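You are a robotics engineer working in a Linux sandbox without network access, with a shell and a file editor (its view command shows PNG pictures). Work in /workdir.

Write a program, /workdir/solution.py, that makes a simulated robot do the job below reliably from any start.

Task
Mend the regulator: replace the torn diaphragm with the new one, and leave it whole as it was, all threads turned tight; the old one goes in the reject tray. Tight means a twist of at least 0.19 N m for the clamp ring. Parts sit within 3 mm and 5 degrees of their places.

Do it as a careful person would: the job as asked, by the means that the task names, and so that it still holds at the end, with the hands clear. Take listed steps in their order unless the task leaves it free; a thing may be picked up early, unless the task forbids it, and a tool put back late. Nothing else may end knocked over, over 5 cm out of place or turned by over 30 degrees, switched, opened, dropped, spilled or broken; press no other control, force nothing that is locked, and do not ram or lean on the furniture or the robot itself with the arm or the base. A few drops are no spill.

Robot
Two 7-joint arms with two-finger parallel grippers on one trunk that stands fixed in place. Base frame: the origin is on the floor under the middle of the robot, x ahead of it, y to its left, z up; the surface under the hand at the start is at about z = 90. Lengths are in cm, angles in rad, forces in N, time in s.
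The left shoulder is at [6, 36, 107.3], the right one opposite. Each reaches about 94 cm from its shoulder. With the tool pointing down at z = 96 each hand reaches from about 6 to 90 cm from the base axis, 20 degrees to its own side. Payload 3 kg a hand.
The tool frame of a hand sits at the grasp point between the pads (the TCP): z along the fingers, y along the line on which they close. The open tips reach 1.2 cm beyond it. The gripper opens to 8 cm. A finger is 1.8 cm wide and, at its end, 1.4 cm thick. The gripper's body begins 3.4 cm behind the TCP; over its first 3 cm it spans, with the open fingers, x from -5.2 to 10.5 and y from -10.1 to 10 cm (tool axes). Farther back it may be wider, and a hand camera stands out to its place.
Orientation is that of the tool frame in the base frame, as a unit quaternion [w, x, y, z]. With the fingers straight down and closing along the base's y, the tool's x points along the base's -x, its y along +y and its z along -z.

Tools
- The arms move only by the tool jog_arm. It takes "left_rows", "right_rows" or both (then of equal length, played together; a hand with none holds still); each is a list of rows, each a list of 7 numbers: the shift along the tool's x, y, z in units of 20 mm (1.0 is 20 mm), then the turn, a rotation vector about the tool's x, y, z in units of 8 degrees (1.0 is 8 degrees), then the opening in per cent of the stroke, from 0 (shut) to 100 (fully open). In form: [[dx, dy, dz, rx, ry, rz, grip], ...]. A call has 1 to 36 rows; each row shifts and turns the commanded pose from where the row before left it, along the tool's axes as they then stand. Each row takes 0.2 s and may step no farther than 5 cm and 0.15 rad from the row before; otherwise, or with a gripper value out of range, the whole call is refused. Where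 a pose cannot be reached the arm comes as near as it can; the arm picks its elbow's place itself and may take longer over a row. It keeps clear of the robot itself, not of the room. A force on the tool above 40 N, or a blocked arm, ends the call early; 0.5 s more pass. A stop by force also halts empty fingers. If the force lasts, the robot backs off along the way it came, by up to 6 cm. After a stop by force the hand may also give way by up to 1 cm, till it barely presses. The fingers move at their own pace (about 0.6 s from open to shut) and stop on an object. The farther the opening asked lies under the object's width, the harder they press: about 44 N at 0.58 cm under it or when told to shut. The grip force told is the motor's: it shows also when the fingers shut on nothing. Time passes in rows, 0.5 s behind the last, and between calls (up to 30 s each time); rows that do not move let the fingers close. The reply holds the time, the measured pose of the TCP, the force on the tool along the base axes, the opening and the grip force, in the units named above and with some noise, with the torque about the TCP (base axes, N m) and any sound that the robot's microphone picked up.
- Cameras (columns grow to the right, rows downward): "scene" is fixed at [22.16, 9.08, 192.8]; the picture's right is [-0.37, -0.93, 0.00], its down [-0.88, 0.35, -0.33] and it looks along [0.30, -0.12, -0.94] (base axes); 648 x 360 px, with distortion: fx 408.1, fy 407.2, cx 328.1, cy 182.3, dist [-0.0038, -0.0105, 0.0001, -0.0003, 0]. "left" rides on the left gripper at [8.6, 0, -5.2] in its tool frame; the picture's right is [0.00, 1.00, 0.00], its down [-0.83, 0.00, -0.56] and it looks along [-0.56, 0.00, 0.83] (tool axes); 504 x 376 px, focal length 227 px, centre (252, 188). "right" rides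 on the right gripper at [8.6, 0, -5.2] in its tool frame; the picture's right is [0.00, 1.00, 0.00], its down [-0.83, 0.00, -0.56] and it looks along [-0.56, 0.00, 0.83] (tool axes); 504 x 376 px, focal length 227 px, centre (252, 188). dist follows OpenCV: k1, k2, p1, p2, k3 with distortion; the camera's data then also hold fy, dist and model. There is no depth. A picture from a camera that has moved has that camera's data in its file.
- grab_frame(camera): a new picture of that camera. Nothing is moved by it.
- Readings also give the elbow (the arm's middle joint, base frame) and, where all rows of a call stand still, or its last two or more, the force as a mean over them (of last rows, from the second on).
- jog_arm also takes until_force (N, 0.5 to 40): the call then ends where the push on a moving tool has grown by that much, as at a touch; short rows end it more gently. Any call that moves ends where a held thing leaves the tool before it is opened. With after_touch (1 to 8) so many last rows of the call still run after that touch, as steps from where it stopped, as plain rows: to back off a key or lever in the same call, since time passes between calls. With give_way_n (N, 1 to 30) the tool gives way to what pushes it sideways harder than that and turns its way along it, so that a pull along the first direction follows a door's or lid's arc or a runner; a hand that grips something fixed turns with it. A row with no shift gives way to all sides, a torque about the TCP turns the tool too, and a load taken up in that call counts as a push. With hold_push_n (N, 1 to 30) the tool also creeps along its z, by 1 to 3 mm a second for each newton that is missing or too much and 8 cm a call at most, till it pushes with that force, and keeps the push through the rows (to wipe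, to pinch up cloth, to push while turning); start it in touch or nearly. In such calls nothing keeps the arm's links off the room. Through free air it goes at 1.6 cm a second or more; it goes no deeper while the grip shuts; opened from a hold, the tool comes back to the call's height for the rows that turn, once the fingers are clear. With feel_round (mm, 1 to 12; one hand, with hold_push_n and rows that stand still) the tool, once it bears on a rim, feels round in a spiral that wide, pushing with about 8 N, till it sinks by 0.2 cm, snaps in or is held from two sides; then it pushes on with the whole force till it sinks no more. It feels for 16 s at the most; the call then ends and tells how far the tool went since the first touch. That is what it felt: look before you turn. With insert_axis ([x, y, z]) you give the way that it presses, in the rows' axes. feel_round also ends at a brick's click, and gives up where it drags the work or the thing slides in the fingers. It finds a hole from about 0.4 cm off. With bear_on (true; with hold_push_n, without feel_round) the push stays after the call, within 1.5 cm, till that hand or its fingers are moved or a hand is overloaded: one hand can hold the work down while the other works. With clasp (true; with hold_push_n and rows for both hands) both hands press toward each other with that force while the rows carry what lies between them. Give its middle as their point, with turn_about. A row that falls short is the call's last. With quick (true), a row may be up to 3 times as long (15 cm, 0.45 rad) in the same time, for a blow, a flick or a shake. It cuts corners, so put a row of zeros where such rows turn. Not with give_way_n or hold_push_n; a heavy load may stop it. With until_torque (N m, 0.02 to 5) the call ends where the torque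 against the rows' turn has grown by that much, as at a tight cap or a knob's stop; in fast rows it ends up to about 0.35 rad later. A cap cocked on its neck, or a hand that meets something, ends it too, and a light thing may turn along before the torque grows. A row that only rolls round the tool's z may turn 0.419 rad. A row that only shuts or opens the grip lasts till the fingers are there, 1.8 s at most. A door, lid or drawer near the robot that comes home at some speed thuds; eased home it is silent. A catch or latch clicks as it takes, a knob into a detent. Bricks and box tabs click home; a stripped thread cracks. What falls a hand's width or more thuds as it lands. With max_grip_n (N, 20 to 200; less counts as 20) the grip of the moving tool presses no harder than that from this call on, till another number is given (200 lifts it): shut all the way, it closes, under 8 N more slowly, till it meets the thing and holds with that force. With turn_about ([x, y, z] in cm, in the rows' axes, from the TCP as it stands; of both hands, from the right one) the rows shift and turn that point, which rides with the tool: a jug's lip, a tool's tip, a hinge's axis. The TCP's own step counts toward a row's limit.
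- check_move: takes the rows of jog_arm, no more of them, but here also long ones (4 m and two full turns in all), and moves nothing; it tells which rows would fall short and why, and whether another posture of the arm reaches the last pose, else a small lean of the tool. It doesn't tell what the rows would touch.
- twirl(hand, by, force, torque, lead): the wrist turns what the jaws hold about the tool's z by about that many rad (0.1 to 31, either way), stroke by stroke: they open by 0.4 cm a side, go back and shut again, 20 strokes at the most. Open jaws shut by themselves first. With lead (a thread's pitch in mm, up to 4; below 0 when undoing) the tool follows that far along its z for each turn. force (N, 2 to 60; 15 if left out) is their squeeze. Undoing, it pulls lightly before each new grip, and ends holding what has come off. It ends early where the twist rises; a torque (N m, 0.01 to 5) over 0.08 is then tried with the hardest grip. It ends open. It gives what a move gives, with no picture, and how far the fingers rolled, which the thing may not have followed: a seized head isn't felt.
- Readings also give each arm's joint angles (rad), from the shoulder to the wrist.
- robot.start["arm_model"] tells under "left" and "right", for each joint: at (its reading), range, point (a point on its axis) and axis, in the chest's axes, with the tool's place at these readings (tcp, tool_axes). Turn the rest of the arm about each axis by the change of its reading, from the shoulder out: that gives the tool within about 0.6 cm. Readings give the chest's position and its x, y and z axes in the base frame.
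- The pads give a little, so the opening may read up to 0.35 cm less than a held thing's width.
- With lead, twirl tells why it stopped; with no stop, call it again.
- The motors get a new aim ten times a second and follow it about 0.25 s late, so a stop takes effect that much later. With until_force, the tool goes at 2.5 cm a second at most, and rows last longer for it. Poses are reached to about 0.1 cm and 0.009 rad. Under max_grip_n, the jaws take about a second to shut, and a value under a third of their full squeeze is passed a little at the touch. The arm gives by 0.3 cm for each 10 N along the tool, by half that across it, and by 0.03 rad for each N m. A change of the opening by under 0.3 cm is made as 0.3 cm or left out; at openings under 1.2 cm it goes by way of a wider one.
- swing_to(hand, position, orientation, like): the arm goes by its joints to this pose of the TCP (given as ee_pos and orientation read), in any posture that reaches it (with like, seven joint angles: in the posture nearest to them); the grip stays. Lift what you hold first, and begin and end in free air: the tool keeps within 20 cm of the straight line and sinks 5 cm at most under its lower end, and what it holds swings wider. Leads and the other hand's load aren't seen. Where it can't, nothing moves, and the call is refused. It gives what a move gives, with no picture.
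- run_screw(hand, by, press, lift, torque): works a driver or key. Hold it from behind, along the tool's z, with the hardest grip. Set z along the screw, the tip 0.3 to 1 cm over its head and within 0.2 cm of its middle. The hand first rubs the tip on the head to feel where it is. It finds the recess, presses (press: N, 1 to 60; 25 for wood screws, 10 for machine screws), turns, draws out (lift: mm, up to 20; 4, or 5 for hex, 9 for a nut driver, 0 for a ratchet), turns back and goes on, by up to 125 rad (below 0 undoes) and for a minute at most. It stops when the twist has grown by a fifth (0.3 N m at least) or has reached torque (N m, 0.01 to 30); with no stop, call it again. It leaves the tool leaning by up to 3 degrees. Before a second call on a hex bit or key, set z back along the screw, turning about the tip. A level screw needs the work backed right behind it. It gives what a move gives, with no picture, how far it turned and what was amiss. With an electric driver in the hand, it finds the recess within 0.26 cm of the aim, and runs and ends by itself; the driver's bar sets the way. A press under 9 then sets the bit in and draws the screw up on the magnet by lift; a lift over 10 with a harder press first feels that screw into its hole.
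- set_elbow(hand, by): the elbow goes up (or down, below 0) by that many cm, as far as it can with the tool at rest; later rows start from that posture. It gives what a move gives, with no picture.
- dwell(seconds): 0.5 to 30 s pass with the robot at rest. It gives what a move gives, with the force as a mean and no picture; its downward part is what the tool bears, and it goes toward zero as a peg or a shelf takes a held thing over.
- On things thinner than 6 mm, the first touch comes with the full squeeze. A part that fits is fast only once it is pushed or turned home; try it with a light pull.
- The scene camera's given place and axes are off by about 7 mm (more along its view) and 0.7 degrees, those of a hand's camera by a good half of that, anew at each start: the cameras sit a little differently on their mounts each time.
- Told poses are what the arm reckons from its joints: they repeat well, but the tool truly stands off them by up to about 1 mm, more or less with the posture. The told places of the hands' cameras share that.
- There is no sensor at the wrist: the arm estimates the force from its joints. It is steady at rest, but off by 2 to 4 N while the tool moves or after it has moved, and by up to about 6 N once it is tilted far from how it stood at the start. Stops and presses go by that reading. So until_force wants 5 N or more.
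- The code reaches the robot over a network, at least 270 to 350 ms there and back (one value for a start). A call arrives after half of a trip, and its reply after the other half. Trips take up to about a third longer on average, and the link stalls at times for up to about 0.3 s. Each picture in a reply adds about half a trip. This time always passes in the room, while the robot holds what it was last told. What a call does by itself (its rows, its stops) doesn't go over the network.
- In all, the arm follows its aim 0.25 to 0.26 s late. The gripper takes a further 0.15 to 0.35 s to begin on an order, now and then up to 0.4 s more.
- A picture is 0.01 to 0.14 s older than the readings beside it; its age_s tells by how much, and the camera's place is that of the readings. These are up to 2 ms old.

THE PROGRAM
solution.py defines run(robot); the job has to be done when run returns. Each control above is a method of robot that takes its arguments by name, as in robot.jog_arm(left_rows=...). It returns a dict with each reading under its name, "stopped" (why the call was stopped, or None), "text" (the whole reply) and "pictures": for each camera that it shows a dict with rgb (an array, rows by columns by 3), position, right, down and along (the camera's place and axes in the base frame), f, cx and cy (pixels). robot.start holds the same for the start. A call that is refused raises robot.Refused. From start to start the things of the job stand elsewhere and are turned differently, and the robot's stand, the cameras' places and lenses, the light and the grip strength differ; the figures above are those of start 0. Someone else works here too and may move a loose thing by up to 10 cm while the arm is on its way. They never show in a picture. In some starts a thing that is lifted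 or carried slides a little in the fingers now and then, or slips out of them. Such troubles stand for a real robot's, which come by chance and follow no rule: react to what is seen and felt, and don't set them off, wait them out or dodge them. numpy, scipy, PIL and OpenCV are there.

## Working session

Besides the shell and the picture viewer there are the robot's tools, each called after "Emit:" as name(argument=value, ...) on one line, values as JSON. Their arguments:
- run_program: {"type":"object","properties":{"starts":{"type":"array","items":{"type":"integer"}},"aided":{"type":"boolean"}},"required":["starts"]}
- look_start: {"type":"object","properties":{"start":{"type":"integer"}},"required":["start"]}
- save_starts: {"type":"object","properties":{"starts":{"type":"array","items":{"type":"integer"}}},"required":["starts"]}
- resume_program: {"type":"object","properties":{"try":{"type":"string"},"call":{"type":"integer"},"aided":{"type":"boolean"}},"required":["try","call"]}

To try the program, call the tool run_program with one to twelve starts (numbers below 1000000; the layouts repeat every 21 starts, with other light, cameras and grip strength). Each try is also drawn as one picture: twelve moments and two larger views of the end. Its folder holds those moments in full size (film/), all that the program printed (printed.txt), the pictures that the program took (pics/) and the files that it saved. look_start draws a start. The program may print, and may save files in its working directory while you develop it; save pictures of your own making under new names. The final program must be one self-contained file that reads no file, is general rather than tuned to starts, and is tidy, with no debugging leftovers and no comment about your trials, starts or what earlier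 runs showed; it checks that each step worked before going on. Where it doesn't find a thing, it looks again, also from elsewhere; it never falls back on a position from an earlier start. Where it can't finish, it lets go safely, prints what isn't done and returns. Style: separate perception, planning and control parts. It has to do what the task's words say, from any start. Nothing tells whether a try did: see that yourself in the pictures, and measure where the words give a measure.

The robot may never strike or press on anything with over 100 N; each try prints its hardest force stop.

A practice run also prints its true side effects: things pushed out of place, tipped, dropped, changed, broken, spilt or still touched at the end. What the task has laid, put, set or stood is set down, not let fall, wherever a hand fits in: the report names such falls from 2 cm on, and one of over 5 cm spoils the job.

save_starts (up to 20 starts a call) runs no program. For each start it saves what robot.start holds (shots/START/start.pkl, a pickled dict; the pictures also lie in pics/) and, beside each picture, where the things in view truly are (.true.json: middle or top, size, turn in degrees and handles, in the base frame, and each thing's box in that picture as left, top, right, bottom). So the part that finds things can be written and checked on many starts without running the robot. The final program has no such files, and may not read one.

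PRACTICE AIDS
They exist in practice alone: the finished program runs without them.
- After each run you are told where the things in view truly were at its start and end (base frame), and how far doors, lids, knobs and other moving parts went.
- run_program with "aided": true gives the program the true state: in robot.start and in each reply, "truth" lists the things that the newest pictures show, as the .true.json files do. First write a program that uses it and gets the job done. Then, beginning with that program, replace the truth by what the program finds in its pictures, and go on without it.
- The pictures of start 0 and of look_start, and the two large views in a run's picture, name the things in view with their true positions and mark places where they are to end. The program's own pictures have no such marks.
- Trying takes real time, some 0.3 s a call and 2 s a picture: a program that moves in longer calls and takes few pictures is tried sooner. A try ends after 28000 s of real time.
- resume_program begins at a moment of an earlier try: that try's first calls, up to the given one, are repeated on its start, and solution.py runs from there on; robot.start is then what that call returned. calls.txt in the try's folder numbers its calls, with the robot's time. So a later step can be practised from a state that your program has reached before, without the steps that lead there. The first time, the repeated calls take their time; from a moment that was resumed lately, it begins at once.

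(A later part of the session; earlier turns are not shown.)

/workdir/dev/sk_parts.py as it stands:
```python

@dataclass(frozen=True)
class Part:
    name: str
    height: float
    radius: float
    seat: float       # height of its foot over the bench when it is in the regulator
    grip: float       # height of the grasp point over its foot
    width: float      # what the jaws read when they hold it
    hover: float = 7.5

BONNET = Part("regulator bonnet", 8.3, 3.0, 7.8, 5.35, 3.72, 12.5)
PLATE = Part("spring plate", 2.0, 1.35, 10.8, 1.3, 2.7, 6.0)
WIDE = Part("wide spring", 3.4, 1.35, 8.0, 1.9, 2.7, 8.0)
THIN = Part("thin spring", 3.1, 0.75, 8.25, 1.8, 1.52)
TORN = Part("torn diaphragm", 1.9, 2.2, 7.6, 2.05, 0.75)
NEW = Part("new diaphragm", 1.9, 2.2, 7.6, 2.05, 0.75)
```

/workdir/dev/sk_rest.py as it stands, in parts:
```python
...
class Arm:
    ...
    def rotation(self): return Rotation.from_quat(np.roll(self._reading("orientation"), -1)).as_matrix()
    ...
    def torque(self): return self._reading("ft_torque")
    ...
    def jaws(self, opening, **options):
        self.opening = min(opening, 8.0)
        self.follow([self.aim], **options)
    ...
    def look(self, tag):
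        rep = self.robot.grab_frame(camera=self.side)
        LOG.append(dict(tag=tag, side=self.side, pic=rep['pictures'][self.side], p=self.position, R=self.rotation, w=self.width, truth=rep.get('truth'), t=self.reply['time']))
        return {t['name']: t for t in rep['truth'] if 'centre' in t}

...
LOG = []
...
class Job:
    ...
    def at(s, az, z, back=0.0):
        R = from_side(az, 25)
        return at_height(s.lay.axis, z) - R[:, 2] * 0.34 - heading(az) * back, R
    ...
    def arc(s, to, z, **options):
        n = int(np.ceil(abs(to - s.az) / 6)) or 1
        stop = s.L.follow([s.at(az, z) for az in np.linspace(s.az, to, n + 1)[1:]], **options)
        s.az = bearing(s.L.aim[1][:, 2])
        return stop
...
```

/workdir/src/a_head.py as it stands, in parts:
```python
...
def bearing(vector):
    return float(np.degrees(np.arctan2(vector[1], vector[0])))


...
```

Emit:
run_program(starts=[1,2,3,5,7,8,10,11,13,14,17,18], aided=true)

```text
start 1: the program ran to its end; ended at 703 s after 373 calls; force stops 0; side effects: none; picture: runs/021_start1/film.png
truly, at the start (base frame, cm): new diaphragm middle [50.6, -19.1, 90.9], turned -43.0 degrees; regulator bonnet middle [60.0, -3.0, 102.0], turned -90.0 degrees; clamp ring middle [60.0, -3.0, 98.4], turned -90.0 degrees; reject tray top [53.0, 22.0, 90.4], turned -90.0 degrees; reject tray middle [53.0, 22.0, 91.5], turned -90.0 degrees; leaflet middle [78.6, -14.7, 103.3], turned -103.0 degrees
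truly, at the end (base frame, cm): regulator bonnet middle [60.0, -3.1, 102.0], turned -90.0 degrees; clamp ring middle [60.0, -3.0, 98.4], turned -50.0 degrees; torn diaphragm middle [53.1, 22.0, 91.3], turned -19.0 degrees; reject tray top [53.0, 22.0, 90.4], turned -90.0 degrees; reject tray middle [53.0, 22.0, 91.5], turned -90.0 degrees; brass test block middle [70.0, 45.0, 91.8], turned -110.0 degrees; cylinder piston middle [71.0, 34.0, 91.5], turned -90.0 degrees
truly, parts that move: first cupboard right door turns from 0 (shut) to 100 (open) degrees: 0 at the start, 0 to 0 on the way, 0 at the end; first cupboard left door turns from 0 (shut) to 100 (open) degrees: 0 at the start, 0 to 0 on the way, 0 at the end; height gauge slider slides from 0 (shut) to 129 (open) mm: 0 at the start, 0 to 0 on the way, 0 at the end
 [ 0.3  1.  -1. ] regula [60.0, -3.0] z97.8 t0
put regulator bonnet miss0 [-0.07 -0.  ] left [ 0.04  0.03 -0.03] F [0.3 0.6 1.9] 
   -> regula [59.1, -41.0] z90.0 t0 | clamp  [59.1, -41.0] z90.0 t0
spot wide spring [ -1. -20.   0.] az -6
pick wide spring w 2.7 e [-0.04  0.04 -0.02] F [ 0.5 -0.2  0.2] wide s [60.0, -3.0] z98.0 t0
put wide spring miss0 [-0.01 -0.  ] left [-0.    0.03  0.03] F [-2.4 -0.9  2.9] 
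   -> wide s [59.0, -23.0] z90.0 t0 | spring [59.0, -23.0] z92.8 t0
spot thin spring [-9. 12.  0.] az -55
pick thin spring w 1.5 e [-0.07  0.01  0.  ] F [-0.4 -0.9  0.5] thin s [60.0, -3.0] z98.2 t0
put thin spring miss0 [-0.08  0.08] left [-0.03 -0.04 -0.06] F [-0.8  0.   1.9] 
   -> thin s [51.0, 8.9] z90.0 t0
spot torn diaphragm [ 3. 16.  0.] az 31
pick torn diaphragm w 0.76 e [-0.03 -0.03  0.02] F [-0.6 -0.9  0.7] torn d [60.0, -3.0] z97.6 t0
SLID torn diaphragm [-0.02 -0.14  0.16] w 0.76 torn d [63.0, 12.9] z91.9 t0
put torn diaphragm miss0 [ 0.  -0.1] left [-0.06  0.11 -0.17] F [-1.1 -0.7 -0.4] 
   -> torn d [62.9, 13.2] z90.0 t0
gap 2.5 az -39 pick new diaphragm w 0.78 e [-0.02  0.04  0.01] F [-0.8  0.6  0.6] new di [50.6, -19.1] z90.0 t0
put new diaphragm miss0 [-0.02 -0.01] left [ 0.02  0.03 -0.03] F [-0.8 -0.6  4.2] 
   -> new di [60.0, -3.1] z97.6 t0
gap 2.2 az -55 pick thin spring w 1.56 e [-0.05  0.05 -0.03] F [-0.8  0.6  0.3] thin s [51.0, 8.9] z90.0 t0
put thin spring miss0 [-0.05  0.  ] left [-0.    0.04 -0.04] F [-2.2 -0.4  3.7] 
   -> thin s [59.9, -3.1] z98.3 t0
gap 3.1 az -6 pick wide spring w 2.7 e [-0.05  0.06 -0.01] F [-0.2  0.   0.2] wide s [59.0, -23.0] z90.0 t0
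put wide spring miss0 [-0.04 -0.01] left [ 0.03  0.03 -0.02] F [ 0.6 -1.2  2.5] 
   -> wide s [60.0, -3.0] z98.0 t0 | spring [60.1, -3.1] z100.8 t0 | thin s [60.0, -3.1] z98.2 t1
gap 2.5 az -5 pick regulator bonnet w 3.72 e [-0.04 -0.01  0.  ] F [-0.4 -1.4  0. ] regula [59.1, -41.1] z90.0 t0
put regulator bonnet miss0 [-0.07  0.02] left [ 0.02 -0.01  0.06] F [-2.2 -2.6  5. ] 
   -> regula [60.0, -3.1] z97.8 t0 | clamp  [60.0, -3.0] z98.1 t0
 tight 15 1085 stopped in row 8 (left hand): the torque grew by t 0.11 [np.float64(0.7), np.float64(0.41), np.float64(0.88), np.float64(0.82), np.float64(0.51)] clamp  [60.0, -3.0] z97.7 t0 | regula [60.0, -3.1] z97.8 t0
pick torn diaphragm w 0.78 e [-0.04  0.02 -0.01] F [-0.5 -1.9 -0.6] torn d [62.9, 13.2] z90.0 t0
put torn diaphragm miss0 [ 0.01 -0.05] left [ 0.04  0.03 -0.01] F [-1.8 -1.4  3. ] 
   -> torn d [53.1, 22.0] z90.4 t0

start 2: the program ran to its end; ended at 689 s after 373 calls; force stops 0; side effects: none; picture: runs/021_start2/film.png
truly, at the start (base frame, cm): new diaphragm middle [64.4, -12.2, 90.9], turned 167.0 degrees; regulator bonnet middle [60.0, 2.0, 102.0], turned -90.0 degrees; clamp ring middle [60.0, 2.0, 98.4], turned -90.0 degrees; reject tray top [53.0, 27.0, 90.4], turned -90.0 degrees; reject tray middle [53.0, 27.0, 91.5], turned -90.0 degrees; leaflet middle [80.7, -23.3, 103.3], turned -91.0 degrees; cylinder piston middle [71.0, 39.0, 91.5], turned -90.0 degrees
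truly, at the end (base frame, cm): regulator bonnet middle [60.0, 2.0, 102.0], turned -90.0 degrees; clamp ring middle [60.0, 2.0, 98.4], turned -50.0 degrees; torn diaphragm middle [53.0, 27.1, 91.3], turned -109.0 degrees; reject tray top [53.0, 27.0, 90.4], turned -90.0 degrees; reject tray middle [53.0, 27.0, 91.5], turned -90.0 degrees; cylinder piston middle [71.0, 39.0, 91.5], turned -90.0 degrees; brass test block middle [70.0, 50.0, 91.8], turned -110.0 degrees
truly, parts that move: first cupboard right door turns from 0 (shut) to 100 (open) degrees: 0 at the start, 0 to 0 on the way, 0 at the end; height gauge slider slides from 0 (shut) to 129 (open) mm: 0 at the start, 0 to 0 on the way, 0 at the end; first cupboard left door turns from 0 (shut) to 100 (open) degrees: 0 at the start, 0 to 0 on the way, 0 at the end
z97.8 t0
spot regulator bonnet [ -1. -38.   0.] az 0
pick regulator bonnet w 3.73 e [ 0.   -0.01 -0.01] F [0.  0.8 0.7] regula [60.0, 2.0] z97.8 t0
put regulator bonnet miss0 [ 0.01 -0.02] left [-0.04 -0.01 -0.03] F [0.  1.5 3.4] 
   -> regula [59.0, -36.0] z90.0 t0 | clamp  [58.9, -36.0] z90.0 t0
spot wide spring [ -9. -14.   0.] az 28
pick wide spring w 2.7 e [ 0.    0.02 -0.05] F [0.3 0.5 1.3] wide s [60.0, 2.0] z98.0 t0
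put wide spring miss0 [-0.04 -0.02] left [0.04 0.04 0.04] F [-1.   1.   4.4] 
   -> wide s [51.1, -11.9] z90.0 t0 | spring [51.1, -12.0] z92.8 t0
spot thin spring [  1. -22.   0.] az 6
pick thin spring w 1.49 e [ 0.03 -0.03 -0.02] F [-0.5  2.  -0.1] thin s [60.0, 2.0] z98.2 t0
put thin spring miss0 [-0.04  0.04] left [ 0.   -0.05 -0.02] F [-0.2  1.2  2.4] 
   -> thin s [61.0, -20.0] z90.0 t0
spot torn diaphragm [ -7. -26.   0.] az -36
pick torn diaphragm w 0.76 e [-0.04 -0.04 -0.03] F [-0.1  0.9  1.2] torn d [60.0, 2.0] z97.6 t0
put torn diaphragm miss0 [ 0.01 -0.02] left [-0.   -0.03  0.  ] F [-1.6  2.3  4.2] 
   -> torn d [53.0, -24.0] z90.0 t0
gap 0.1 az -28 pick new diaphragm w 0.76 e [-0.02 -0.03  0.02] F [0.  1.3 0.4] new di [64.4, -12.2] z90.0 t0
put new diaphragm miss0 [-0.03  0.05] left [ 0.07 -0.04  0.07] F [-1.   1.7  3. ] 
   -> new di [60.1, 2.0] z97.6 t0
gap 2.3 az 6 pick thin spring w 1.57 e [-0.01  0.03  0.03] F [1.7 1.6 1.5] thin s [61.0, -20.0] z90.0 t0
put thin spring miss0 [0.01 0.02] left [ 0.03 -0.01 -0.04] F [-0.7  0.9  3.9] 
   -> thin s [60.0, 2.0] z98.3 t0
gap 3.4 az 28 pick wide spring w 2.7 e [ 0.02  0.   -0.01] F [-1.1  1.1  0.5] wide s [51.1, -11.9] z90.0 t0
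put wide spring miss0 [0. 0.] left [ 0.02  0.04 -0.04] F [-0.9  0.7  2.1] 
   -> wide s [60.0, 2.0] z98.0 t0 | spring [60.0, 2.0] z100.8 t0 | thin s [60.0, 2.0] z98.2 t0
gap 6.9 az -0 pick regulator bonnet w 3.73 e [-0.06  0.02  0.04] F [1.1 1.  0.1] regula [59.0, -36.0] z90.0 t0
put regulator bonnet miss0 [-0.01  0.01] left [ 0.05 -0.02  0.05] F [1.  0.8 3.9] 
   -> regula [60.0, 2.0] z97.8 t0 | clamp  [60.0, 2.0] z98.1 t0
 tight 15 1085 stopped in row 7 (left hand): the torque grew by t 0.09 [np.float64(0.83), np.float64(0.49), np.float64(0.92), np.float64(0.66), np.float64(0.83)] clamp  [60.0, 2.0] z97.7 t0 | regula [60.0, 2.0] z97.8 t0
pick torn diaphragm w 0.78 e [ 0.07  0.01 -0.04] F [-0.6 -1.4  0.3] torn d [53.1, -23.9] z90.0 t0
put torn diaphragm miss0 [-0.04  0.01] left [ 0.04  0.01 -0.03] F [-0.2 -1.   2.2] 
   -> torn d [53.0, 27.1] z90.4 t0

start 3: the program crashed; ended at 319 s after 166 calls; force stops 0; side effects: none; picture: runs/021_start3/film.png
truly, at the start (base frame, cm): new diaphragm middle [67.2, -16.5, 90.9], turned -177.0 degrees; regulator bonnet middle [70.0, -3.0, 102.0], turned -90.0 degrees; clamp ring middle [70.0, -3.0, 98.4], turned -90.0 degrees; reject tray top [63.0, 22.0, 90.4], turned -90.0 degrees; reject tray middle [63.0, 22.0, 91.5], turned -90.0 degrees; leaflet middle [87.5, -21.1, 103.3], turned -89.0 degrees; cylinder piston middle [81.0, 34.0, 91.5], turned -90.0 degrees; brass test block middle [80.0, 45.0, 91.8], turned -110.0 degrees
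truly, at the end (base frame, cm): new diaphragm middle [67.2, -16.5, 90.9], turned -177.0 degrees; thin spring middle [61.0, 9.0, 91.6], turned -177.0 degrees; wide spring middle [61.1, -31.0, 91.7], turned -142.0 degrees; spring plate middle [61.0, -31.1, 93.8], turned -142.0 degrees; regulator bonnet middle [69.0, -41.0, 94.1], turned -122.0 degrees; clamp ring middle [69.0, -41.0, 90.7], turned -81.0 degrees; torn diaphragm middle [69.9, -2.9, 98.5], turned -90.0 degrees; reject tray middle [63.0, 22.0, 91.5], turned -90.0 degrees; cylinder piston middle [81.0, 34.0, 91.5], turned -90.0 degrees; leaflet middle [87.5, -21.1, 103.3], turned -89.0 degrees; brass test block middle [80.0, 45.0, 91.8], turned -110.0 degrees
truly, parts that move: nitrogen bottle valve wheel turns from 0 (shut) to 180 (open) degrees: 0 at the start, 0 to 0 on the way, 0 at the end; first cupboard right door turns from 0 (shut) to 100 (open) degrees: 0 at the start, 0 to 0 on the way, 0 at the end; first cupboard left door turns from 0 (shut) to 100 (open) degrees: 0 at the start, 0 to 0 on the way, 0 at the end
axis [70. -3. 90.] tilt 0 gap 2.8602098417425337 new [ 67.2 -16.5  90. ]
 undo 14 ey 0.07 0.03 lag 0.49 rise 0.00 dF -8.9 F -8.3 clamp  [70.0, -3.0] z98.1 t0 | regula [70.0, -3.0] z97.8 t0
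 undo 15 ey 0.03 -0.00 lag -0.02 rise 0.51 dF -3.4 F -1.2 clamp  [70.0, -3.0] z98.6 t0 | regula [70.0, -3.0] z97.8 t0
spot regulator bonnet [ -1. -38.   0.] az -5
pick regulator bonnet w 3.73 e [ 0.01  0.01 -0.01] F [ 0.3 -0.9 -1.6] regula [70.0, -3.0] z97.8 t0
put regulator bonnet miss0 [-0.    0.06] left [-0.05  0.03 -0.02] F [1.6 0.5 1.1] 
   -> regula [69.0, -41.0] z90.0 t0 | clamp  [69.0, -41.0] z90.0 t0
spot wide spring [ -9. -28.   0.] az -25
pick wide spring w 2.69 e [ 0.    0.03 -0.03] F [ 1.5  0.5 -0.8] wide s [70.0, -3.0] z98.0 t0
put wide spring miss0 [-0.04  0.12] left [ 0.05 -0.05  0.03] F [ 0.7 -1.   3.2] 
   -> wide s [61.1, -31.0] z90.0 t0 | spring [61.0, -31.1] z92.8 t0
spot thin spring [-9. 12.  0.] az -61
pick thin spring w 1.51 e [-0.03  0.05  0.02] F [ 0.5 -1.6  0.7] thin s [69.9, -2.8] z98.3 t0
put thin spring miss0 [0.03 0.09] left [-0.01 -0.01 -0.07] F [-0.1 -1.8  0.7] 
   -> thin s [61.0, 9.0] z90.0 t0
Traceback (most recent call last):
  File "solution.py", line 402, in run
    try: job.do()
         ~~~~~~^^
  File "solution.py", line 381, in do
    _, spot, facing[part] = choose_spot(lay, part, s.tilt, ('right', 'left') if part is TORN else ('right',))
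    ^^^^^^^^^^^^^^^^^^^^^
TypeError: cannot unpack non-iterable NoneType object

start 5: the program crashed; ended at 9 s after 6 calls; force stops 0; side effects: none; picture: runs/021_start5/film.png
truly, at the start (base frame, cm): new diaphragm middle [66.0, -26.4, 90.9], turned -61.0 degrees; regulator bonnet middle [70.0, -8.0, 102.0], turned -90.0 degrees; clamp ring middle [70.0, -8.0, 98.4], turned -90.0 degrees; reject tray top [63.0, 17.0, 90.4], turned -90.0 degrees; reject tray middle [63.0, 17.0, 91.5], turned -90.0 degrees
truly, at the end (base frame, cm): new diaphragm middle [66.0, -26.4, 90.9], turned -61.0 degrees; regulator bonnet middle [70.0, -8.0, 102.0], turned -90.0 degrees; clamp ring middle [70.0, -8.0, 98.4], turned -90.0 degrees; reject tray top [63.0, 17.0, 90.4], turned -90.0 degrees; reject tray middle [63.0, 17.0, 91.5], turned -90.0 degrees
Traceback (most recent call last):
  File "solution.py", line 402, in run
    try: job.do()
         ~~~~~~^^
  File "solution.py", line 375, in do
    s.survey(); s.calibrate(); s.undo()
    ~~~~~~~~^^
  File "solution.py", line 256, in survey
    lay.fixed = [leaflet_points(T['leaflet']['centre'], T['leaflet']['yaw'] + 90), box_points(T['reject tray']['centre'], 0, 5.5, 7, 3)]
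                                ~^^^^^^^^^^^
KeyError: 'leaflet'

start 7: the program ran to its end; ended at 545 s after 319 calls; force stops 0; side effects: none; picture: runs/021_start7/film.png
truly, at the start (base frame, cm): new diaphragm middle [61.7, -10.0, 90.9], turned 24.0 degrees; regulator bonnet middle [65.0, 2.0, 102.0], turned -90.0 degrees; clamp ring middle [65.0, 2.0, 98.4], turned -90.0 degrees; reject tray top [58.0, 27.0, 90.4], turned -90.0 degrees; reject tray middle [58.0, 27.0, 91.5], turned -90.0 degrees; cylinder piston middle [76.0, 39.0, 91.5], turned -90.0 degrees
truly, at the end (base frame, cm): regulator bonnet middle [65.0, 2.0, 102.0], turned -90.0 degrees; clamp ring middle [65.0, 2.0, 98.9], turned -96.0 degrees; torn diaphragm middle [58.1, 27.1, 91.3], turned -121.0 degrees; reject tray top [58.0, 27.0, 90.4], turned -90.0 degrees; reject tray middle [58.0, 27.0, 91.5], turned -90.0 degrees
truly, parts that move: first cupboard right door turns from 0 (shut) to 100 (open) degrees: 0 at the start, 0 to 0 on the way, 0 at the end; first cupboard left door turns from 0 (shut) to 100 (open) degrees: 0 at the start, 0 to 0 on the way, 0 at the end; height gauge slider slides from 0 (shut) to 129 (open) mm: 0 at the start, 0 to 0 on the way, 0 at the end
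gula [65.0, 2.1] z97.8 t1
put regulator bonnet miss0 [-0.06 -0.  ] left [-0.03  0.02 -0.05] F [-0.3  4.6  2.5] 
   -> regula [63.9, -36.1] z90.0 t0 | clamp  [63.9, -36.0] z90.0 t0
spot wide spring [  1. -22.   0.] az 5
pick wide spring w 2.67 e [-0.02 -0.02  0.01] F [-1.8  1.  -0.3] wide s [65.0, 2.0] z98.0 t0
put wide spring miss0 [-0.03  0.02] left [-0.05 -0.03  0.01] F [-2.9  1.3  2.6] 
   -> wide s [65.9, -20.0] z90.0 t0 | spring [65.9, -20.0] z92.8 t0
spot thin spring [ -9. -18.   0.] az 2
pick thin spring w 1.49 e [-0.05 -0.01 -0.01] F [-1.1  1.2  1.4] thin s [65.0, 2.1] z98.2 t0
put thin spring miss0 [-0.01 -0.03] left [-0.02 -0.05 -0.09] F [-1.8  2.9  0.8] 
   -> thin s [56.0, -16.0] z90.0 t0
spot torn diaphragm [-9. 12.  0.] az -55
pick torn diaphragm w 0.74 e [-0.01 -0.06 -0.  ] F [-0.5  0.3 -0.6] torn d [65.0, 2.0] z97.6 t0
put torn diaphragm miss0 [-0.02  0.  ] left [ 0.02 -0.01  0.01] F [-0.8  1.7  4.3] 
   -> torn d [56.0, 14.0] z90.0 t0
gap 1.1 az 75 MOVED new diaphragm 6.053924347066119 [ 67.3 -12.3  90. ]
MOVED new diaphragm 1.7464249196573056 [ 68.9 -13.   90. ]
pick new diaphragm w 0.74 e [-0.06 -0.07 -0.02] F [-0.4  1.4  0.4] new di [68.9, -13.0] z90.0 t0
put new diaphragm miss0 [-0.01 -0.08] left [-0.03  0.04  0.02] F [0.6 2.7 3.1] 
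   -> new di [64.9, 2.1] z97.6 t0
gap 3.2 az 2 pick thin spring w 1.55 e [-0.05 -0.    0.04] F [-1.2  1.5 -0.2] thin s [56.0, -16.0] z90.0 t0
put thin spring miss0 [-0.04 -0.02] left [-0.01 -0.01 -0.01] F [-0.8  0.   2.6] 
   -> thin s [64.9, 2.0] z98.3 t0
gap 2.5 az 5 pick wide spring w 2.67 e [-0.12  0.01 -0.03] F [-0.2  2.3  1.2] wide s [65.9, -19.9] z90.0 t0
put wide spring miss0 [-0.04  0.04] left [-0.02 -0.02 -0.  ] F [-3.   0.5  4.7] 
   -> wide s [65.0, 2.0] z98.0 t0 | spring [65.0, 2.0] z100.8 t0 | thin s [64.9, 2.0] z98.2 t0
gap 8.5 az -0 pick regulator bonnet w 3.72 e [-0.05 -0.04 -0.  ] F [0.8 1.9 1.8] regula [63.9, -36.1] z90.0 t0
put regulator bonnet miss0 [ 0.   -0.03] left [0.07 0.02 0.03] F [-0.1  0.5  3.1] 
   -> regula [65.0, 2.0] z97.8 t0 | clamp  [65.0, 2.0] z98.1 t0
 tight 0 25 stopped in row 6 (left hand): the torque grew by t 0.26 [np.float64(0.41), np.float64(0.31), np.float64(0.29), np.float64(0.38), np.float64(0.37)] clamp  [65.0, 2.0] z98.1 t0 | regula [65.0, 2.0] z97.8 t0
pick torn diaphragm w 0.74 e [-0.04  0.02  0.02] F [0.8 0.2 1.2] torn d [56.0, 14.0] z90.0 t0
put torn diaphragm miss0 [-0.03 -0.06] left [ 0.03  0.03 -0.03] F [1.1 1.  2.2] 
   -> torn d [58.1, 27.1] z90.4 t0

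start 8: the program ran to its end; ended at 613 s after 343 calls; force stops 0; side effects: none; picture: runs/021_start8/film.png
truly, at the start (base frame, cm): new diaphragm middle [64.7, -21.0, 90.9], turned 91.0 degrees; regulator bonnet middle [70.0, -3.0, 102.0], turned -90.0 degrees; clamp ring middle [70.0, -3.0, 98.4], turned -90.0 degrees; reject tray top [63.0, 22.0, 90.4], turned -90.0 degrees; reject tray middle [63.0, 22.0, 91.5], turned -90.0 degrees; leaflet middle [87.5, -31.3, 103.3], turned -103.0 degrees
truly, at the end (base frame, cm): regulator bonnet middle [70.0, -3.0, 102.0], turned -90.0 degrees; clamp ring middle [70.0, -3.0, 98.7], turned -162.0 degrees; torn diaphragm middle [63.0, 22.0, 91.3], turned -64.0 degrees; reject tray top [63.0, 22.0, 90.4], turned -90.0 degrees; reject tray middle [63.0, 22.0, 91.5], turned -90.0 degrees
truly, parts that move: first cupboard left door turns from 0 (shut) to 100 (open) degrees: 0 at the start, 0 to 0 on the way, 0 at the end; first cupboard right door turns from 0 (shut) to 100 (open) degrees: 0 at the start, 0 to 0 on the way, 0 at the end; height gauge slider slides from 0 (shut) to 129 (open) mm: 0 at the start, 0 to 0 on the way, 0 at the end
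.0] z97.8 t0
put regulator bonnet miss0 [-0.    0.01] left [ 0.05 -0.   -0.05] F [0.1 0.  2.4] 
   -> regula [67.0, -41.0] z90.0 t0 | clamp  [67.0, -41.0] z90.0 t0
spot wide spring [-9. 12.  0.] az -61
pick wide spring w 2.69 e [-0.01  0.    0.06] F [-1.4 -0.8 -1.3] wide s [70.0, -3.0] z98.0 t0
put wide spring miss0 [ 0.01 -0.08] left [0.01 0.06 0.01] F [ 1.3 -0.7  1.1] 
   -> wide s [61.0, 9.0] z90.0 t0 | spring [61.0, 9.0] z92.8 t0
spot thin spring [  3. -20.   0.] az -9
pick thin spring w 1.48 e [ 0.   -0.02  0.02] F [ 0.6 -0.8  0.3] thin s [70.0, -3.0] z98.2 t0
put thin spring miss0 [0.03 0.05] left [ 0.04  0.02 -0.02] F [-0.2 -1.5  0.9] 
   -> thin s [73.0, -23.0] z90.0 t0
spot torn diaphragm [ -9. -12.   0.] az 81
pick torn diaphragm w 0.78 e [-0.02  0.    0.09] F [ 1.6  0.  -1.4] torn d [70.0, -3.0] z97.6 t0
put torn diaphragm miss0 [0.05 0.01] left [-0.04 -0.    0.01] F [-0.3 -2.4  3.8] 
   -> torn d [61.0, -15.0] z90.0 t0
gap 2.3 az -16 MOVED new diaphragm 6.242595614005441 [ 68.3 -26.1  90. ]
MOVED new diaphragm 1.280624847486568 [ 69.1 -27.1  90. ]
pick new diaphragm w 0.74 e [ 0.02 -0.04  0.06] F [0.8 0.2 0.3] new di [69.0, -27.2] z90.0 t0
put new diaphragm miss0 [ 0.04 -0.01] left [-0.08  0.02 -0.02] F [-0.4 -1.4 -0.1] 
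   -> new di [69.9, -3.0] z97.6 t0
gap 2.2 az -9 pick thin spring w 1.52 e [-0.04  0.02  0.09] F [ 1.  -0.6  0.8] thin s [72.9, -23.0] z90.0 t1
put thin spring miss0 [-0.01  0.06] left [-0.01 -0.04 -0.03] F [ 1.3 -1.3  1.7] 
   -> thin s [69.9, -3.1] z98.3 t0
gap 2.3 az -61 pick wide spring w 2.69 e [0.02 0.01 0.05] F [-0.6 -1.8  1.9] wide s [61.0, 9.0] z90.0 t0
put wide spring miss0 [-0.04  0.01] left [ 0.01  0.01 -0.04] F [-0.4 -1.7  0.7] 
   -> wide s [70.0, -3.0] z98.0 t0 | spring [70.0, -3.0] z100.8 t0 | thin s [69.9, -3.1] z98.2 t1
gap 4.7 az -5 pick regulator bonnet w 3.71 e [-0.03  0.09  0.  ] F [-0.7 -1.5 -1.9] regula [67.0, -40.9] z90.0 t0
put regulator bonnet miss0 [ 0.02 -0.02] left [-0.01  0.05  0.06] F [ 2.1 -1.3  1.1] 
   -> regula [70.0, -3.0] z97.8 t0 | clamp  [70.0, -3.0] z98.1 t0
 tight 6 449 stopped in row 7 (left hand): the torque grew by t 0.53 [np.float64(0.33), np.float64(0.25), np.float64(0.57), np.float64(0.41), np.float64(0.37)] clamp  [70.0, -3.0] z97.9 t0 | regula [70.0, -3.0] z97.8 t0
pick torn diaphragm w 0.78 e [-0.   -0.02 -0.06] F [-0.9 -2.3  1.3] torn d [61.0, -15.1] z90.0 t0
put torn diaphragm miss0 [-0.04 -0.04] left [ 0.07 -0.01 -0.01] F [-0.6 -2.2  4.8] 
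   -> torn d [63.0, 22.0] z90.4 t0

start 10: the program ran to its end; ended at 583 s after 321 calls; force stops 0; side effects: none; picture: runs/021_start10/film.png
truly, at the start (base frame, cm): new diaphragm middle [56.9, -18.8, 90.9], turned -120.0 degrees; regulator bonnet middle [60.0, -3.0, 102.0], turned -90.0 degrees; clamp ring middle [60.0, -3.0, 98.4], turned -90.0 degrees; reject tray top [53.0, 22.0, 90.4], turned -90.0 degrees; reject tray middle [53.0, 22.0, 91.5], turned -90.0 degrees; cylinder piston middle [71.0, 34.0, 91.5], turned -90.0 degrees; height gauge slider middle [95.1, 30.0, 112.7], slid to 0.0 (shut 0.0, open 12.9)
truly, at the end (base frame, cm): regulator bonnet middle [60.0, -3.0, 102.0], turned -89.0 degrees; clamp ring middle [60.0, -3.0, 98.8], turned 143.0 degrees; torn diaphragm middle [53.1, 22.0, 91.3], turned -111.0 degrees; reject tray top [53.0, 22.0, 90.4], turned -90.0 degrees; reject tray middle [53.0, 22.0, 91.5], turned -90.0 degrees; brass test block middle [70.0, 45.0, 91.8], turned -110.0 degrees; cylinder piston middle [71.0, 34.0, 91.5], turned -90.0 degrees
truly, parts that move: height gauge slider slides from 0 (shut) to 129 (open) mm: 0 at the start, 0 to 0 on the way, 0 at the end; first cupboard right door turns from 0 (shut) to 100 (open) degrees: 0 at the start, 0 to 0 on the way, 0 at the end; first cupboard left door turns from 0 (shut) to 100 (open) degrees: 0 at the start, 0 to 0 on the way, 0 at the end
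 e [-0.04  0.02 -0.02] F [ 1.1 -1.4  1.1] regula [60.0, -3.0] z97.8 t0
put regulator bonnet miss0 [ 0.05 -0.01] left [-0.01  0.04 -0.01] F [0.4 0.1 2.2] 
   -> regula [59.1, -41.0] z90.0 t0 | clamp  [59.1, -41.1] z90.0 t0
spot wide spring [ -9. -30.   0.] az -26
pick wide spring w 2.67 e [-0.04  0.02  0.01] F [-0.6 -0.3 -0.1] wide s [60.0, -3.0] z98.0 t0
put wide spring miss0 [0.03 0.04] left [ 0.03 -0.05  0.02] F [-0.2 -1.1  4.8] 
   -> wide s [51.1, -33.1] z90.0 t0 | spring [51.1, -33.1] z92.8 t0
spot thin spring [  3. -22.   0.] az 1
pick thin spring w 1.47 e [-0.01  0.04 -0.01] F [ 0.6  2.1 -0.9] thin s [60.0, -3.0] z98.2 t0
put thin spring miss0 [0.02 0.02] left [ 0.05  0.03 -0.01] F [-0.2  0.2  1.8] 
   -> thin s [63.1, -25.0] z90.0 t0
spot torn diaphragm [-9. 12.  0.] az -55
pick torn diaphragm w 0.74 e [-0.01 -0.01  0.07] F [0.4 0.2 1.1] torn d [60.0, -3.1] z97.6 t0
put torn diaphragm miss0 [-0.07  0.01] left [-0.05  0.01  0.1 ] F [-3.  -0.8  2.5] 
   -> torn d [51.0, 9.0] z90.0 t0
gap 2.4 az 39 pick new diaphragm w 0.77 e [ 0.01  0.   -0.02] F [ 0.4 -0.4 -0.3] new di [57.0, -18.8] z90.0 t0
put new diaphragm miss0 [-0.05  0.11] left [-0.02 -0.    0.53] F [ 0.5 -0.1  0.8] stopped in row 8 (right hand): the force on the tool changed
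   -> new di [60.0, -3.0] z97.6 t0
gap 2.5 az 1 pick thin spring w 1.55 e [-0.01 -0.03 -0.05] F [ 0.2 -1.   1.3] thin s [63.1, -25.1] z90.0 t0
put thin spring miss0 [ 0.01 -0.03] left [ 0.05  0.01 -0.02] F [ 0.  -0.5  2.1] 
   -> thin s [60.0, -3.1] z98.3 t0
gap 2.6 az -26 pick wide spring w 2.67 e [ 0.03 -0.01 -0.09] F [-2.  -0.9  0.5] wide s [51.0, -33.1] z90.0 t0
put wide spring miss0 [ 0.01 -0.06] left [ 0.03 -0.01 -0.04] F [ 0.5 -0.4 -1.1] 
   -> wide s [60.0, -3.1] z98.0 t0 | spring [60.0, -3.1] z100.8 t0 | thin s [60.0, -3.1] z98.2 t0
gap 9.6 az -5 pick regulator bonnet w 3.7 e [-0.02 -0.03 -0.13] F [1.5 0.1 0.8] regula [59.1, -41.1] z90.0 t0
put regulator bonnet miss0 [ 0.06 -0.09] left [0.05 0.08 0.01] F [-1.7 -1.1  3.7] 
   -> regula [60.0, -3.0] z97.8 t0 | clamp  [60.0, -3.0] z98.1 t0
 tight 2 153 stopped in row 3 (left hand): the torque grew by t 0.58 [np.float64(0.5), np.float64(0.41), np.float64(0.43), np.float64(0.68), np.float64(0.56)] clamp  [60.0, -3.0] z98.1 t0 | regula [60.0, -3.0] z97.8 t0
pick torn diaphragm w 0.77 e [-0.02  0.05  0.02] F [ 0.7 -0.1  1.2] torn d [51.1, 9.0] z90.0 t0
put torn diaphragm miss0 [-0.05  0.05] left [ 0.04  0.   -0.03] F [-1.1  1.9  5.1] 
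   -> torn d [53.1, 22.0] z90.4 t0

start 11: the program ran to its end; ended at 709 s after 373 calls; force stops 0; side effects: none; picture: runs/021_start11/film.png
truly, at the start (base frame, cm): new diaphragm middle [49.4, -30.9, 90.9], turned -24.0 degrees; regulator bonnet middle [60.0, -13.0, 102.0], turned -90.0 degrees; clamp ring middle [60.0, -13.0, 98.4], turned -90.0 degrees; reject tray top [53.0, 12.0, 90.4], turned -90.0 degrees; reject tray middle [53.0, 12.0, 91.5], turned -90.0 degrees; leaflet middle [82.5, -24.1, 103.3], turned -106.0 degrees; cylinder piston middle [71.0, 24.0, 91.5], turned -90.0 degrees; height gauge slider middle [95.1, 20.0, 112.7], slid to 0.0 (shut 0.0, open 12.9)
truly, at the end (base frame, cm): regulator bonnet middle [60.0, -13.0, 102.0], turned -91.0 degrees; clamp ring middle [60.0, -13.0, 98.4], turned -52.0 degrees; torn diaphragm middle [53.1, 12.0, 91.3], turned -108.0 degrees; reject tray top [53.0, 12.0, 90.4], turned -90.0 degrees; brass test block middle [70.0, 35.0, 91.8], turned -110.0 degrees; aluminium test block middle [71.0, 43.0, 92.0], turned -78.0 degrees
truly, parts that move: height gauge slider slides from 0 (shut) to 129 (open) mm: 0 at the start, 0 to 0 on the way, 0 at the end; first cupboard right door turns from 0 (shut) to 100 (open) degrees: 0 at the start, 0 to 0 on the way, 0 at the end; first cupboard left door turns from 0 (shut) to 100 (open) degrees: 0 at the start, 0 to 0 on the way, 0 at the end
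  0.] az -16
pick regulator bonnet w 3.71 e [-0.    0.03 -0.07] F [ 0.7 -1.2  1.2] regula [60.0, -13.0] z97.8 t0
put regulator bonnet miss0 [-0.08  0.02] left [ 0.04 -0.01 -0.01] F [ 0.7 -0.9  4.4] 
   -> regula [59.0, -51.0] z90.0 t0 | clamp  [59.0, -51.1] z90.0 t0
spot wide spring [ -1. -20.   0.] az 3
pick wide spring w 2.65 e [-0.    0.03  0.02] F [ 0.1 -0.1  0.6] wide s [60.0, -13.0] z98.0 t0
put wide spring miss0 [-0.02  0.04] left [-0.04 -0.04  0.03] F [-0.4 -0.8  6.2] 
   -> wide s [59.0, -33.0] z90.0 t0 | spring [59.0, -33.1] z92.8 t0
spot thin spring [-9. 12.  0.] az -62
pick thin spring w 1.48 e [-0.04  0.04 -0.01] F [ 0.2 -0.7  2. ] thin s [60.0, -13.0] z98.2 t0
put thin spring miss0 [-0.03  0.04] left [-0.01  0.01 -0.05] F [ 0.1 -1.2  2.8] 
   -> thin s [51.0, -1.0] z90.0 t0
spot torn diaphragm [ 3. 16.  0.] az -66
pick torn diaphragm w 0.78 e [-0.03  0.05 -0.  ] F [-0.1 -0.7  3. ] torn d [60.0, -13.0] z97.6 t0
put torn diaphragm miss0 [0.   0.08] left [-0.   -0.03 -0.  ] F [0.8 0.3 5.1] 
   -> torn d [63.0, 3.0] z90.0 t0
gap 2.8 az 7 pick new diaphragm w 0.74 e [-0.05 -0.01 -0.03] F [ 0.  -0.4  1.3] new di [49.4, -30.9] z90.0 t0
put new diaphragm miss0 [ 0.04 -0.04] left [-0.02  0.07 -0.01] F [ 1.1 -0.7  6.7] 
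   -> new di [59.9, -13.0] z97.6 t0
gap 2.2 az -62 pick thin spring w 1.52 e [-0.05  0.04 -0.03] F [ 0.5 -1.4  2.4] thin s [51.0, -1.0] z90.0 t0
put thin spring miss0 [-0.06 -0.01] left [ 0.05  0.01 -0.04] F [ 1.3 -1.1  2.4] 
   -> thin s [60.0, -13.0] z98.3 t0
gap 3.5 az 3 pick wide spring w 2.65 e [-0.08  0.02  0.02] F [ 0.2 -0.9  2.3] wide s [59.0, -33.0] z90.0 t0
put wide spring miss0 [-0.01  0.04] left [-0.01 -0.04 -0.03] F [2.8 0.3 3.9] 
   -> wide s [60.0, -13.0] z98.0 t0 | spring [60.0, -13.1] z100.8 t0 | thin s [60.0, -13.0] z98.2 t1
gap 3.5 az -16 pick regulator bonnet w 3.71 e [-0.11  0.01 -0.04] F [ 1.  -0.9  1.1] regula [59.0, -51.0] z90.0 t0
put regulator bonnet miss0 [0.02 0.02] left [-0.01 -0.02  0.05] F [ 0.2 -2.1  4.6] 
   -> regula [60.0, -13.0] z97.8 t0 | clamp  [60.0, -13.0] z98.1 t0
 tight 15 1078 stopped in row 7 (left hand): the torque grew by t -0.17 [np.float64(0.35), np.float64(0.58), np.float64(0.58), np.float64(0.24), np.float64(0.39)] clamp  [60.0, -13.0] z97.7 t0 | regula [60.0, -13.0] z97.8 t0
pick torn diaphragm w 0.78 e [ 0.   -0.01  0.03] F [ 0.4 -0.6 -0.2] torn d [63.0, 3.0] z90.0 t0
put torn diaphragm miss0 [-0.03 -0.05] left [ 0.03  0.01 -0.01] F [-1.8 -0.1  3.1] 
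   -> torn d [53.1, 12.0] z90.4 t0

start 13: the program crashed; ended at 9 s after 6 calls; force stops 0; side effects: none; picture: runs/021_start13/film.png
truly, at the start (base frame, cm): new diaphragm middle [59.0, -17.6, 90.9], turned -38.0 degrees; regulator bonnet middle [70.0, -3.0, 102.0], turned -90.0 degrees; clamp ring middle [70.0, -3.0, 98.4], turned -90.0 degrees; reject tray top [63.0, 22.0, 90.4], turned -90.0 degrees; reject tray middle [63.0, 22.0, 91.5], turned -90.0 degrees
truly, at the end (base frame, cm): new diaphragm middle [59.0, -17.6, 90.9], turned -38.0 degrees; regulator bonnet middle [70.0, -3.0, 102.0], turned -90.0 degrees; clamp ring middle [70.0, -3.0, 98.4], turned -90.0 degrees; reject tray top [63.0, 22.0, 90.4], turned -90.0 degrees; reject tray middle [63.0, 22.0, 91.5], turned -90.0 degrees
Traceback (most recent call last):
  File "solution.py", line 402, in run
    try: job.do()
         ~~~~~~^^
  File "solution.py", line 375, in do
    s.survey(); s.calibrate(); s.undo()
    ~~~~~~~~^^
  File "solution.py", line 256, in survey
    lay.fixed = [leaflet_points(T['leaflet']['centre'], T['leaflet']['yaw'] + 90), box_points(T['reject tray']['centre'], 0, 5.5, 7, 3)]
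                                ~^^^^^^^^^^^
KeyError: 'leaflet'

start 14: the program ran to its end; ended at 411 s after 220 calls; force stops 0; side effects: none; picture: runs/021_start14/film.png
truly, at the start (base frame, cm): new diaphragm middle [56.4, -23.2, 90.9], turned -58.0 degrees; regulator bonnet middle [60.0, -3.0, 102.0], turned -90.0 degrees; clamp ring middle [60.0, -3.0, 98.4], turned -90.0 degrees; reject tray top [53.0, 22.0, 90.4], turned -90.0 degrees; reject tray middle [53.0, 22.0, 91.5], turned -90.0 degrees; leaflet middle [78.5, -13.6, 103.3], turned -84.0 degrees
truly, at the end (base frame, cm): new diaphragm middle [60.0, -2.9, 98.5], turned -79.0 degrees; thin spring middle [59.4, -13.5, 90.8], turned -48.0 degrees; wide spring middle [51.0, -15.0, 91.7], turned -87.0 degrees; spring plate middle [51.0, -15.0, 93.8], turned -87.0 degrees; regulator bonnet middle [59.0, -41.0, 94.1], turned -127.0 degrees; clamp ring middle [59.0, -41.0, 90.7], turned -87.0 degrees; torn diaphragm middle [51.0, 9.0, 90.9], turned -177.0 degrees; reject tray top [53.0, 22.0, 90.4], turned -90.0 degrees; leaflet middle [78.5, -13.6, 103.3], turned -84.0 degrees; reject tray middle [53.0, 22.0, 91.5], turned -90.0 degrees; brass test block middle [70.0, 45.0, 91.8], turned -110.0 degrees; cylinder piston middle [71.0, 34.0, 91.5], turned -90.0 degrees
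truly, parts that move: first cupboard right door turns from 0 (shut) to 100 (open) degrees: 0 at the start, 0 to 0 on the way, 0 at the end; first cupboard left door turns from 0 (shut) to 100 (open) degrees: 0 at the start, 0 to 0 on the way, 0 at the end
axis [60. -3. 90.] tilt 0 gap 3.0524787435606338 new [ 56.4 -23.2  90. ]
 undo 14 ey 0.00 -0.02 lag 0.47 rise 0.01 dF -13.0 F -13.3 clamp  [60.0, -3.0] z98.1 t0 | regula [60.0, -3.0] z97.8 t0
 undo 15 ey 0.04 -0.00 lag 0.02 rise 0.48 dF -0.1 F 1.6 clamp  [60.0, -3.0] z98.6 t0 | regula [60.0, -3.0] z97.8 t0
spot regulator bonnet [ -1. -38.   0.] az -5
pick regulator bonnet w 3.74 e [-0.04  0.03 -0.02] F [ 1.1 -1.7  0.5] regula [60.0, -2.9] z97.8 t0
put regulator bonnet miss0 [ 0.08 -0.04] left [-0.01  0.01 -0.01] F [ 0.5 -1.1  2.8] 
   -> regula [59.0, -41.0] z90.0 t0 | clamp  [59.0, -41.0] z90.0 t0
spot wide spring [ -9. -12.   0.] az 35
pick wide spring w 2.71 e [-0.02 -0.01  0.  ] F [ 1.1 -0.3 -0.1] wide s [60.0, -3.0] z98.0 t0
put wide spring miss0 [-0.01 -0.02] left [0.   0.01 0.03] F [-1.4 -0.8  5. ] 
   -> wide s [51.0, -15.0] z90.0 t0 | spring [51.0, -15.0] z92.8 t0
spot thin spring [ -9. -30.   0.] az -26
pick thin spring w 1.49 e [-0.01 -0.01 -0.01] F [ 0.7  0.1 -0.1] thin s [60.0, -3.0] z98.2 t0
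put thin spring miss0 [-0.02  0.03] left [ 0.03  0.01 -0.06] F [ 0.1 -0.9  2.4] 
   -> thin s [51.0, -33.0] z90.0 t0
spot torn diaphragm [-9. 12.  0.] az -55
pick torn diaphragm w 0.78 e [-0.02 -0.01 -0.01] F [ 0.1 -0.8  0.2] torn d [60.0, -3.0] z97.6 t0
put torn diaphragm miss0 [0.   0.06] left [-0.01 -0.06  0.01] F [1.3 0.4 2.4] 
   -> torn d [51.0, 9.0] z90.0 t0
gap 2.8 az 104 MOVED new diaphragm 5.22015325445527 [ 52.2 -20.1  90. ]
pick new diaphragm w 0.8 e [ 0.01  0.02 -0.05] F [ 0.8 -0.4  0.6] new di [52.2, -20.1] z90.0 t0
SLID new diaphragm [0.01 0.03 0.25] w 0.8 new di [60.0, -3.0] z99.6 t0
put new diaphragm miss0 [0. 0.] left [-0.02  0.05 -0.1 ] F [ 0.8 -0.6  1.6] 
   -> new di [60.0, -2.9] z97.6 t0
gap 2.7 az -26 pick thin spring w 1.55 e [-0.03  0.   -0.03] F [ 0.  -2.  -0.1] thin s [51.0, -33.0] z90.0 t0
STOP right stopped in row 8 (right hand): the held thing left the tool; the commanded pose is now the [ 57.16 -12.35 102.65] 0.0
UNFINISHED LOST thin s [59.4, -13.5] z89.7 t90 | spring [51.0, -15.0] z92.8 t0

start 17: the program crashed; ended at 8 s after 6 calls; force stops 0; side effects: none; picture: runs/021_start17/film.png
truly, at the start (base frame, cm): new diaphragm middle [66.8, -21.3, 90.9], turned 13.0 degrees; regulator bonnet middle [75.0, -8.0, 102.0], turned -90.0 degrees; clamp ring middle [75.0, -8.0, 98.4], turned -90.0 degrees; reject tray top [68.0, 17.0, 90.4], turned -90.0 degrees; reject tray middle [68.0, 17.0, 91.5], turned -90.0 degrees
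truly, at the end (base frame, cm): new diaphragm middle [66.8, -21.3, 90.9], turned 13.0 degrees; regulator bonnet middle [75.0, -8.0, 102.0], turned -90.0 degrees; clamp ring middle [75.0, -8.0, 98.4], turned -90.0 degrees; reject tray top [68.0, 17.0, 90.4], turned -90.0 degrees; reject tray middle [68.0, 17.0, 91.5], turned -90.0 degrees
Traceback (most recent call last):
  File "solution.py", line 402, in run
    try: job.do()
         ~~~~~~^^
  File "solution.py", line 375, in do
    s.survey(); s.calibrate(); s.undo()
    ~~~~~~~~^^
  File "solution.py", line 256, in survey
    lay.fixed = [leaflet_points(T['leaflet']['centre'], T['leaflet']['yaw'] + 90), box_points(T['reject tray']['centre'], 0, 5.5, 7, 3)]
                                ~^^^^^^^^^^^
KeyError: 'leaflet'

start 18: the program crashed; ended at 9 s after 6 calls; force stops 0; side effects: none; picture: runs/021_start18/film.png
truly, at the start (base frame, cm): new diaphragm middle [65.9, -18.2, 90.9], turned -108.0 degrees; regulator bonnet middle [70.0, -3.0, 102.0], turned -90.0 degrees; clamp ring middle [70.0, -3.0, 98.4], turned -90.0 degrees; reject tray top [63.0, 22.0, 90.4], turned -90.0 degrees; reject tray middle [63.0, 22.0, 91.5], turned -90.0 degrees; leaflet middle [90.8, -17.4, 103.3], turned -80.0 degrees; cylinder piston middle [81.0, 34.0, 91.5], turned -90.0 degrees
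truly, at the end (base frame, cm): new diaphragm middle [65.9, -18.2, 90.9], turned -108.0 degrees; regulator bonnet middle [70.0, -3.0, 102.0], turned -90.0 degrees; clamp ring middle [70.0, -3.0, 98.4], turned -90.0 degrees; reject tray top [63.0, 22.0, 90.4], turned -90.0 degrees; reject tray middle [63.0, 22.0, 91.5], turned -90.0 degrees
Traceback (most recent call last):
  File "solution.py", line 402, in run
    try: job.do()
         ~~~~~~^^
  File "solution.py", line 375, in do
    s.survey(); s.calibrate(); s.undo()
    ~~~~~~~~^^
  File "solution.py", line 256, in survey
    lay.fixed = [leaflet_points(T['leaflet']['centre'], T['leaflet']['yaw'] + 90), box_points(T['reject tray']['centre'], 0, 5.5, 7, 3)]
                                ~^^^^^^^^^^^
KeyError: 'leaflet'
```

```bash
cd /workdir; grep -n swing runs/021_start10/calls.txt; sed -n 268,296p runs/021_start10/calls.txt | tr '\n' ';'; grep -h "undo\|trouble\|SHORT" runs/021_start{7,8,10,11}/printed.txt | cut -c1-150
```

```text
24:24 39.6 s swing_to
112:112 239.1 s swing_to
262:262 487.4 s swing_to
298:298 547.6 s swing_to
268 494.5 s grab_frame;269 496.7 s jog_arm;270 497.1 s grab_frame;271 499.2 s jog_arm;272 499.6 s grab_frame;273 500.8 s jog_arm;274 502.9 s jog_arm;275 505.2 s jog_arm;276 507.4 s jog_arm;277 510.7 s jog_arm;278 512.6 s jog_arm;279 516.0 s jog_arm;280 518.2 s jog_arm;281 521.6 s jog_arm;282 523.1 s jog_arm;283 526.4 s jog_arm;284 528.3 s jog_arm;285 530.0 s jog_arm;286 531.1 s jog_arm;287 532.2 s jog_arm;288 533.3 s jog_arm;289 534.4 s jog_arm;290 535.5 s jog_arm;291 535.9 s grab_frame;292 537.6 s jog_arm;293 538.7 s jog_arm;294 539.8 s jog_arm;295 541.9 s jog_arm;296 542.3 s grab_frame; undo 14 ey 0.09 0.03 lag 0.46 rise 0.00 dF -7.6 F -10.0 clamp  [65.0, 2.0] z98.1 t0 | regula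 [65.0, 2.0] z97.8 t0
 undo 15 ey 0.09 0.00 lag 0.04 rise 0.44 dF -1.9 F -2.3 clamp  [65.1, 2.1] z98.6 t0 | regula [65.0, 2.1] z97.8 t0
 undo 14 ey 0.02 -0.02 lag 0.48 rise 0.01 dF -15.1 F -12.0 clamp  [70.0, -3.0] z98.1 t0 | regula [70.0, -3.0] z97.8 t0
 undo 15 ey -0.01 0.02 lag 0.02 rise 0.44 dF -0.9 F 0.7 clamp  [70.0, -3.0] z98.6 t0 | regula [70.0, -3.0] z97.8 t0
 undo 14 ey 0.06 0.01 lag 0.49 rise 0.00 dF -10.3 F -9.9 clamp  [60.0, -3.0] z98.1 t0 | regula [60.0, -3.0] z97.8 t0
 undo 15 ey 0.06 -0.03 lag 0.02 rise 0.41 dF -1.3 F 0.1 clamp  [60.0, -3.0] z98.6 t1 | regula [59.9, -3.0] z97.8 t0
 undo 14 ey 0.03 0.01 lag 0.41 rise 0.00 dF -15.0 F -17.2 clamp  [60.0, -13.0] z98.1 t0 | regula [60.0, -13.0] z97.8 t0
 undo 15 ey 0.04 -0.01 lag -0.02 rise 0.47 dF -1.9 F -3.9 clamp  [60.0, -13.0] z98.6 t0 | regula [60.0, -13.0] z97.8 t0
```

```bash
cd /workdir; cat > dev/e14.py <<'EOF'

def run(robot):
    s = Job(robot); a = s.L
    s.lay.axis = np.array([60., -3, 90]); s.az = 50; a.opening = 7.4; a.aim = s.at(50, 99.25)
    f = open('out.txt', 'w')
    total = 0
    for k in range(-1, 18):
        z = 99.25 - 0.15 * total / 360
        s.arc(50, z)
        if k >= 0: a.jaws(0, max_grip_n=25)
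        tq = [a.torque[2]]; FF = []
        for az in (35, 20, 0, -20):
            s.arc(az, z - (0.08 if k % 2 == 0 else 0)); tq.append(a.torque[2]); FF.append(a.rotation.T @ a.force)
        if k >= 0: total += 70
        T = a.look('x'); LOG.pop()
        print(k, total, np.array(tq), 'gf', a.reply['left_grip_force'], 'F', np.round(np.mean(FF, axis=0), 1), 'lag %.1f' % (bearing(a.rotation[:, 2]) + 20), 'yaw', T['clamp ring']['yaw'], T['clamp ring']['foot_top_z'][0], file=f, flush=True)
        a.jaws(7.4)
EOF
cat src/a_head.py dev/sk_parts.py dev/sk_rest.py dev/e14.py > solution.py
```

```text
(no output)
```

Emit:
resume_program(try="021_start10", call=275, aided=true)

```text
start 10: the program ran to its end; ended at 773 s after 151 calls; force stops 0; side effects: none; picture: runs/022_start10/film.png
truly, at the start (base frame, cm): new diaphragm middle [56.9, -18.8, 90.9], turned -120.0 degrees; regulator bonnet middle [60.0, -3.0, 102.0], turned -90.0 degrees; clamp ring middle [60.0, -3.0, 98.4], turned -90.0 degrees; reject tray top [53.0, 22.0, 90.4], turned -90.0 degrees; reject tray middle [53.0, 22.0, 91.5], turned -90.0 degrees; cylinder piston middle [71.0, 34.0, 91.5], turned -90.0 degrees; height gauge slider middle [95.1, 30.0, 112.7], slid to 0.0 (shut 0.0, open 12.9)
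truly, at the end (base frame, cm): regulator bonnet middle [60.0, -3.0, 102.0], turned -89.0 degrees; clamp ring middle [60.0, -3.0, 98.4], turned -44.0 degrees; reject tray middle [53.0, 22.0, 91.5], turned -90.0 degrees; leaflet middle [82.2, -23.3, 103.3], turned -92.0 degrees; cylinder piston middle [71.0, 34.0, 91.5], turned -90.0 degrees
truly, parts that move: height gauge slider slides from 0 (shut) to 129 (open) mm: 0 at the start, 0 to 0 on the way, 0 at the end; first cupboard right door turns from 0 (shut) to 100 (open) degrees: 0 at the start, 0 to 0 on the way, 0 at the end; first cupboard left door turns from 0 (shut) to 100 (open) degrees: 0 at the start, 0 to 0 on the way, 0 at the end
```

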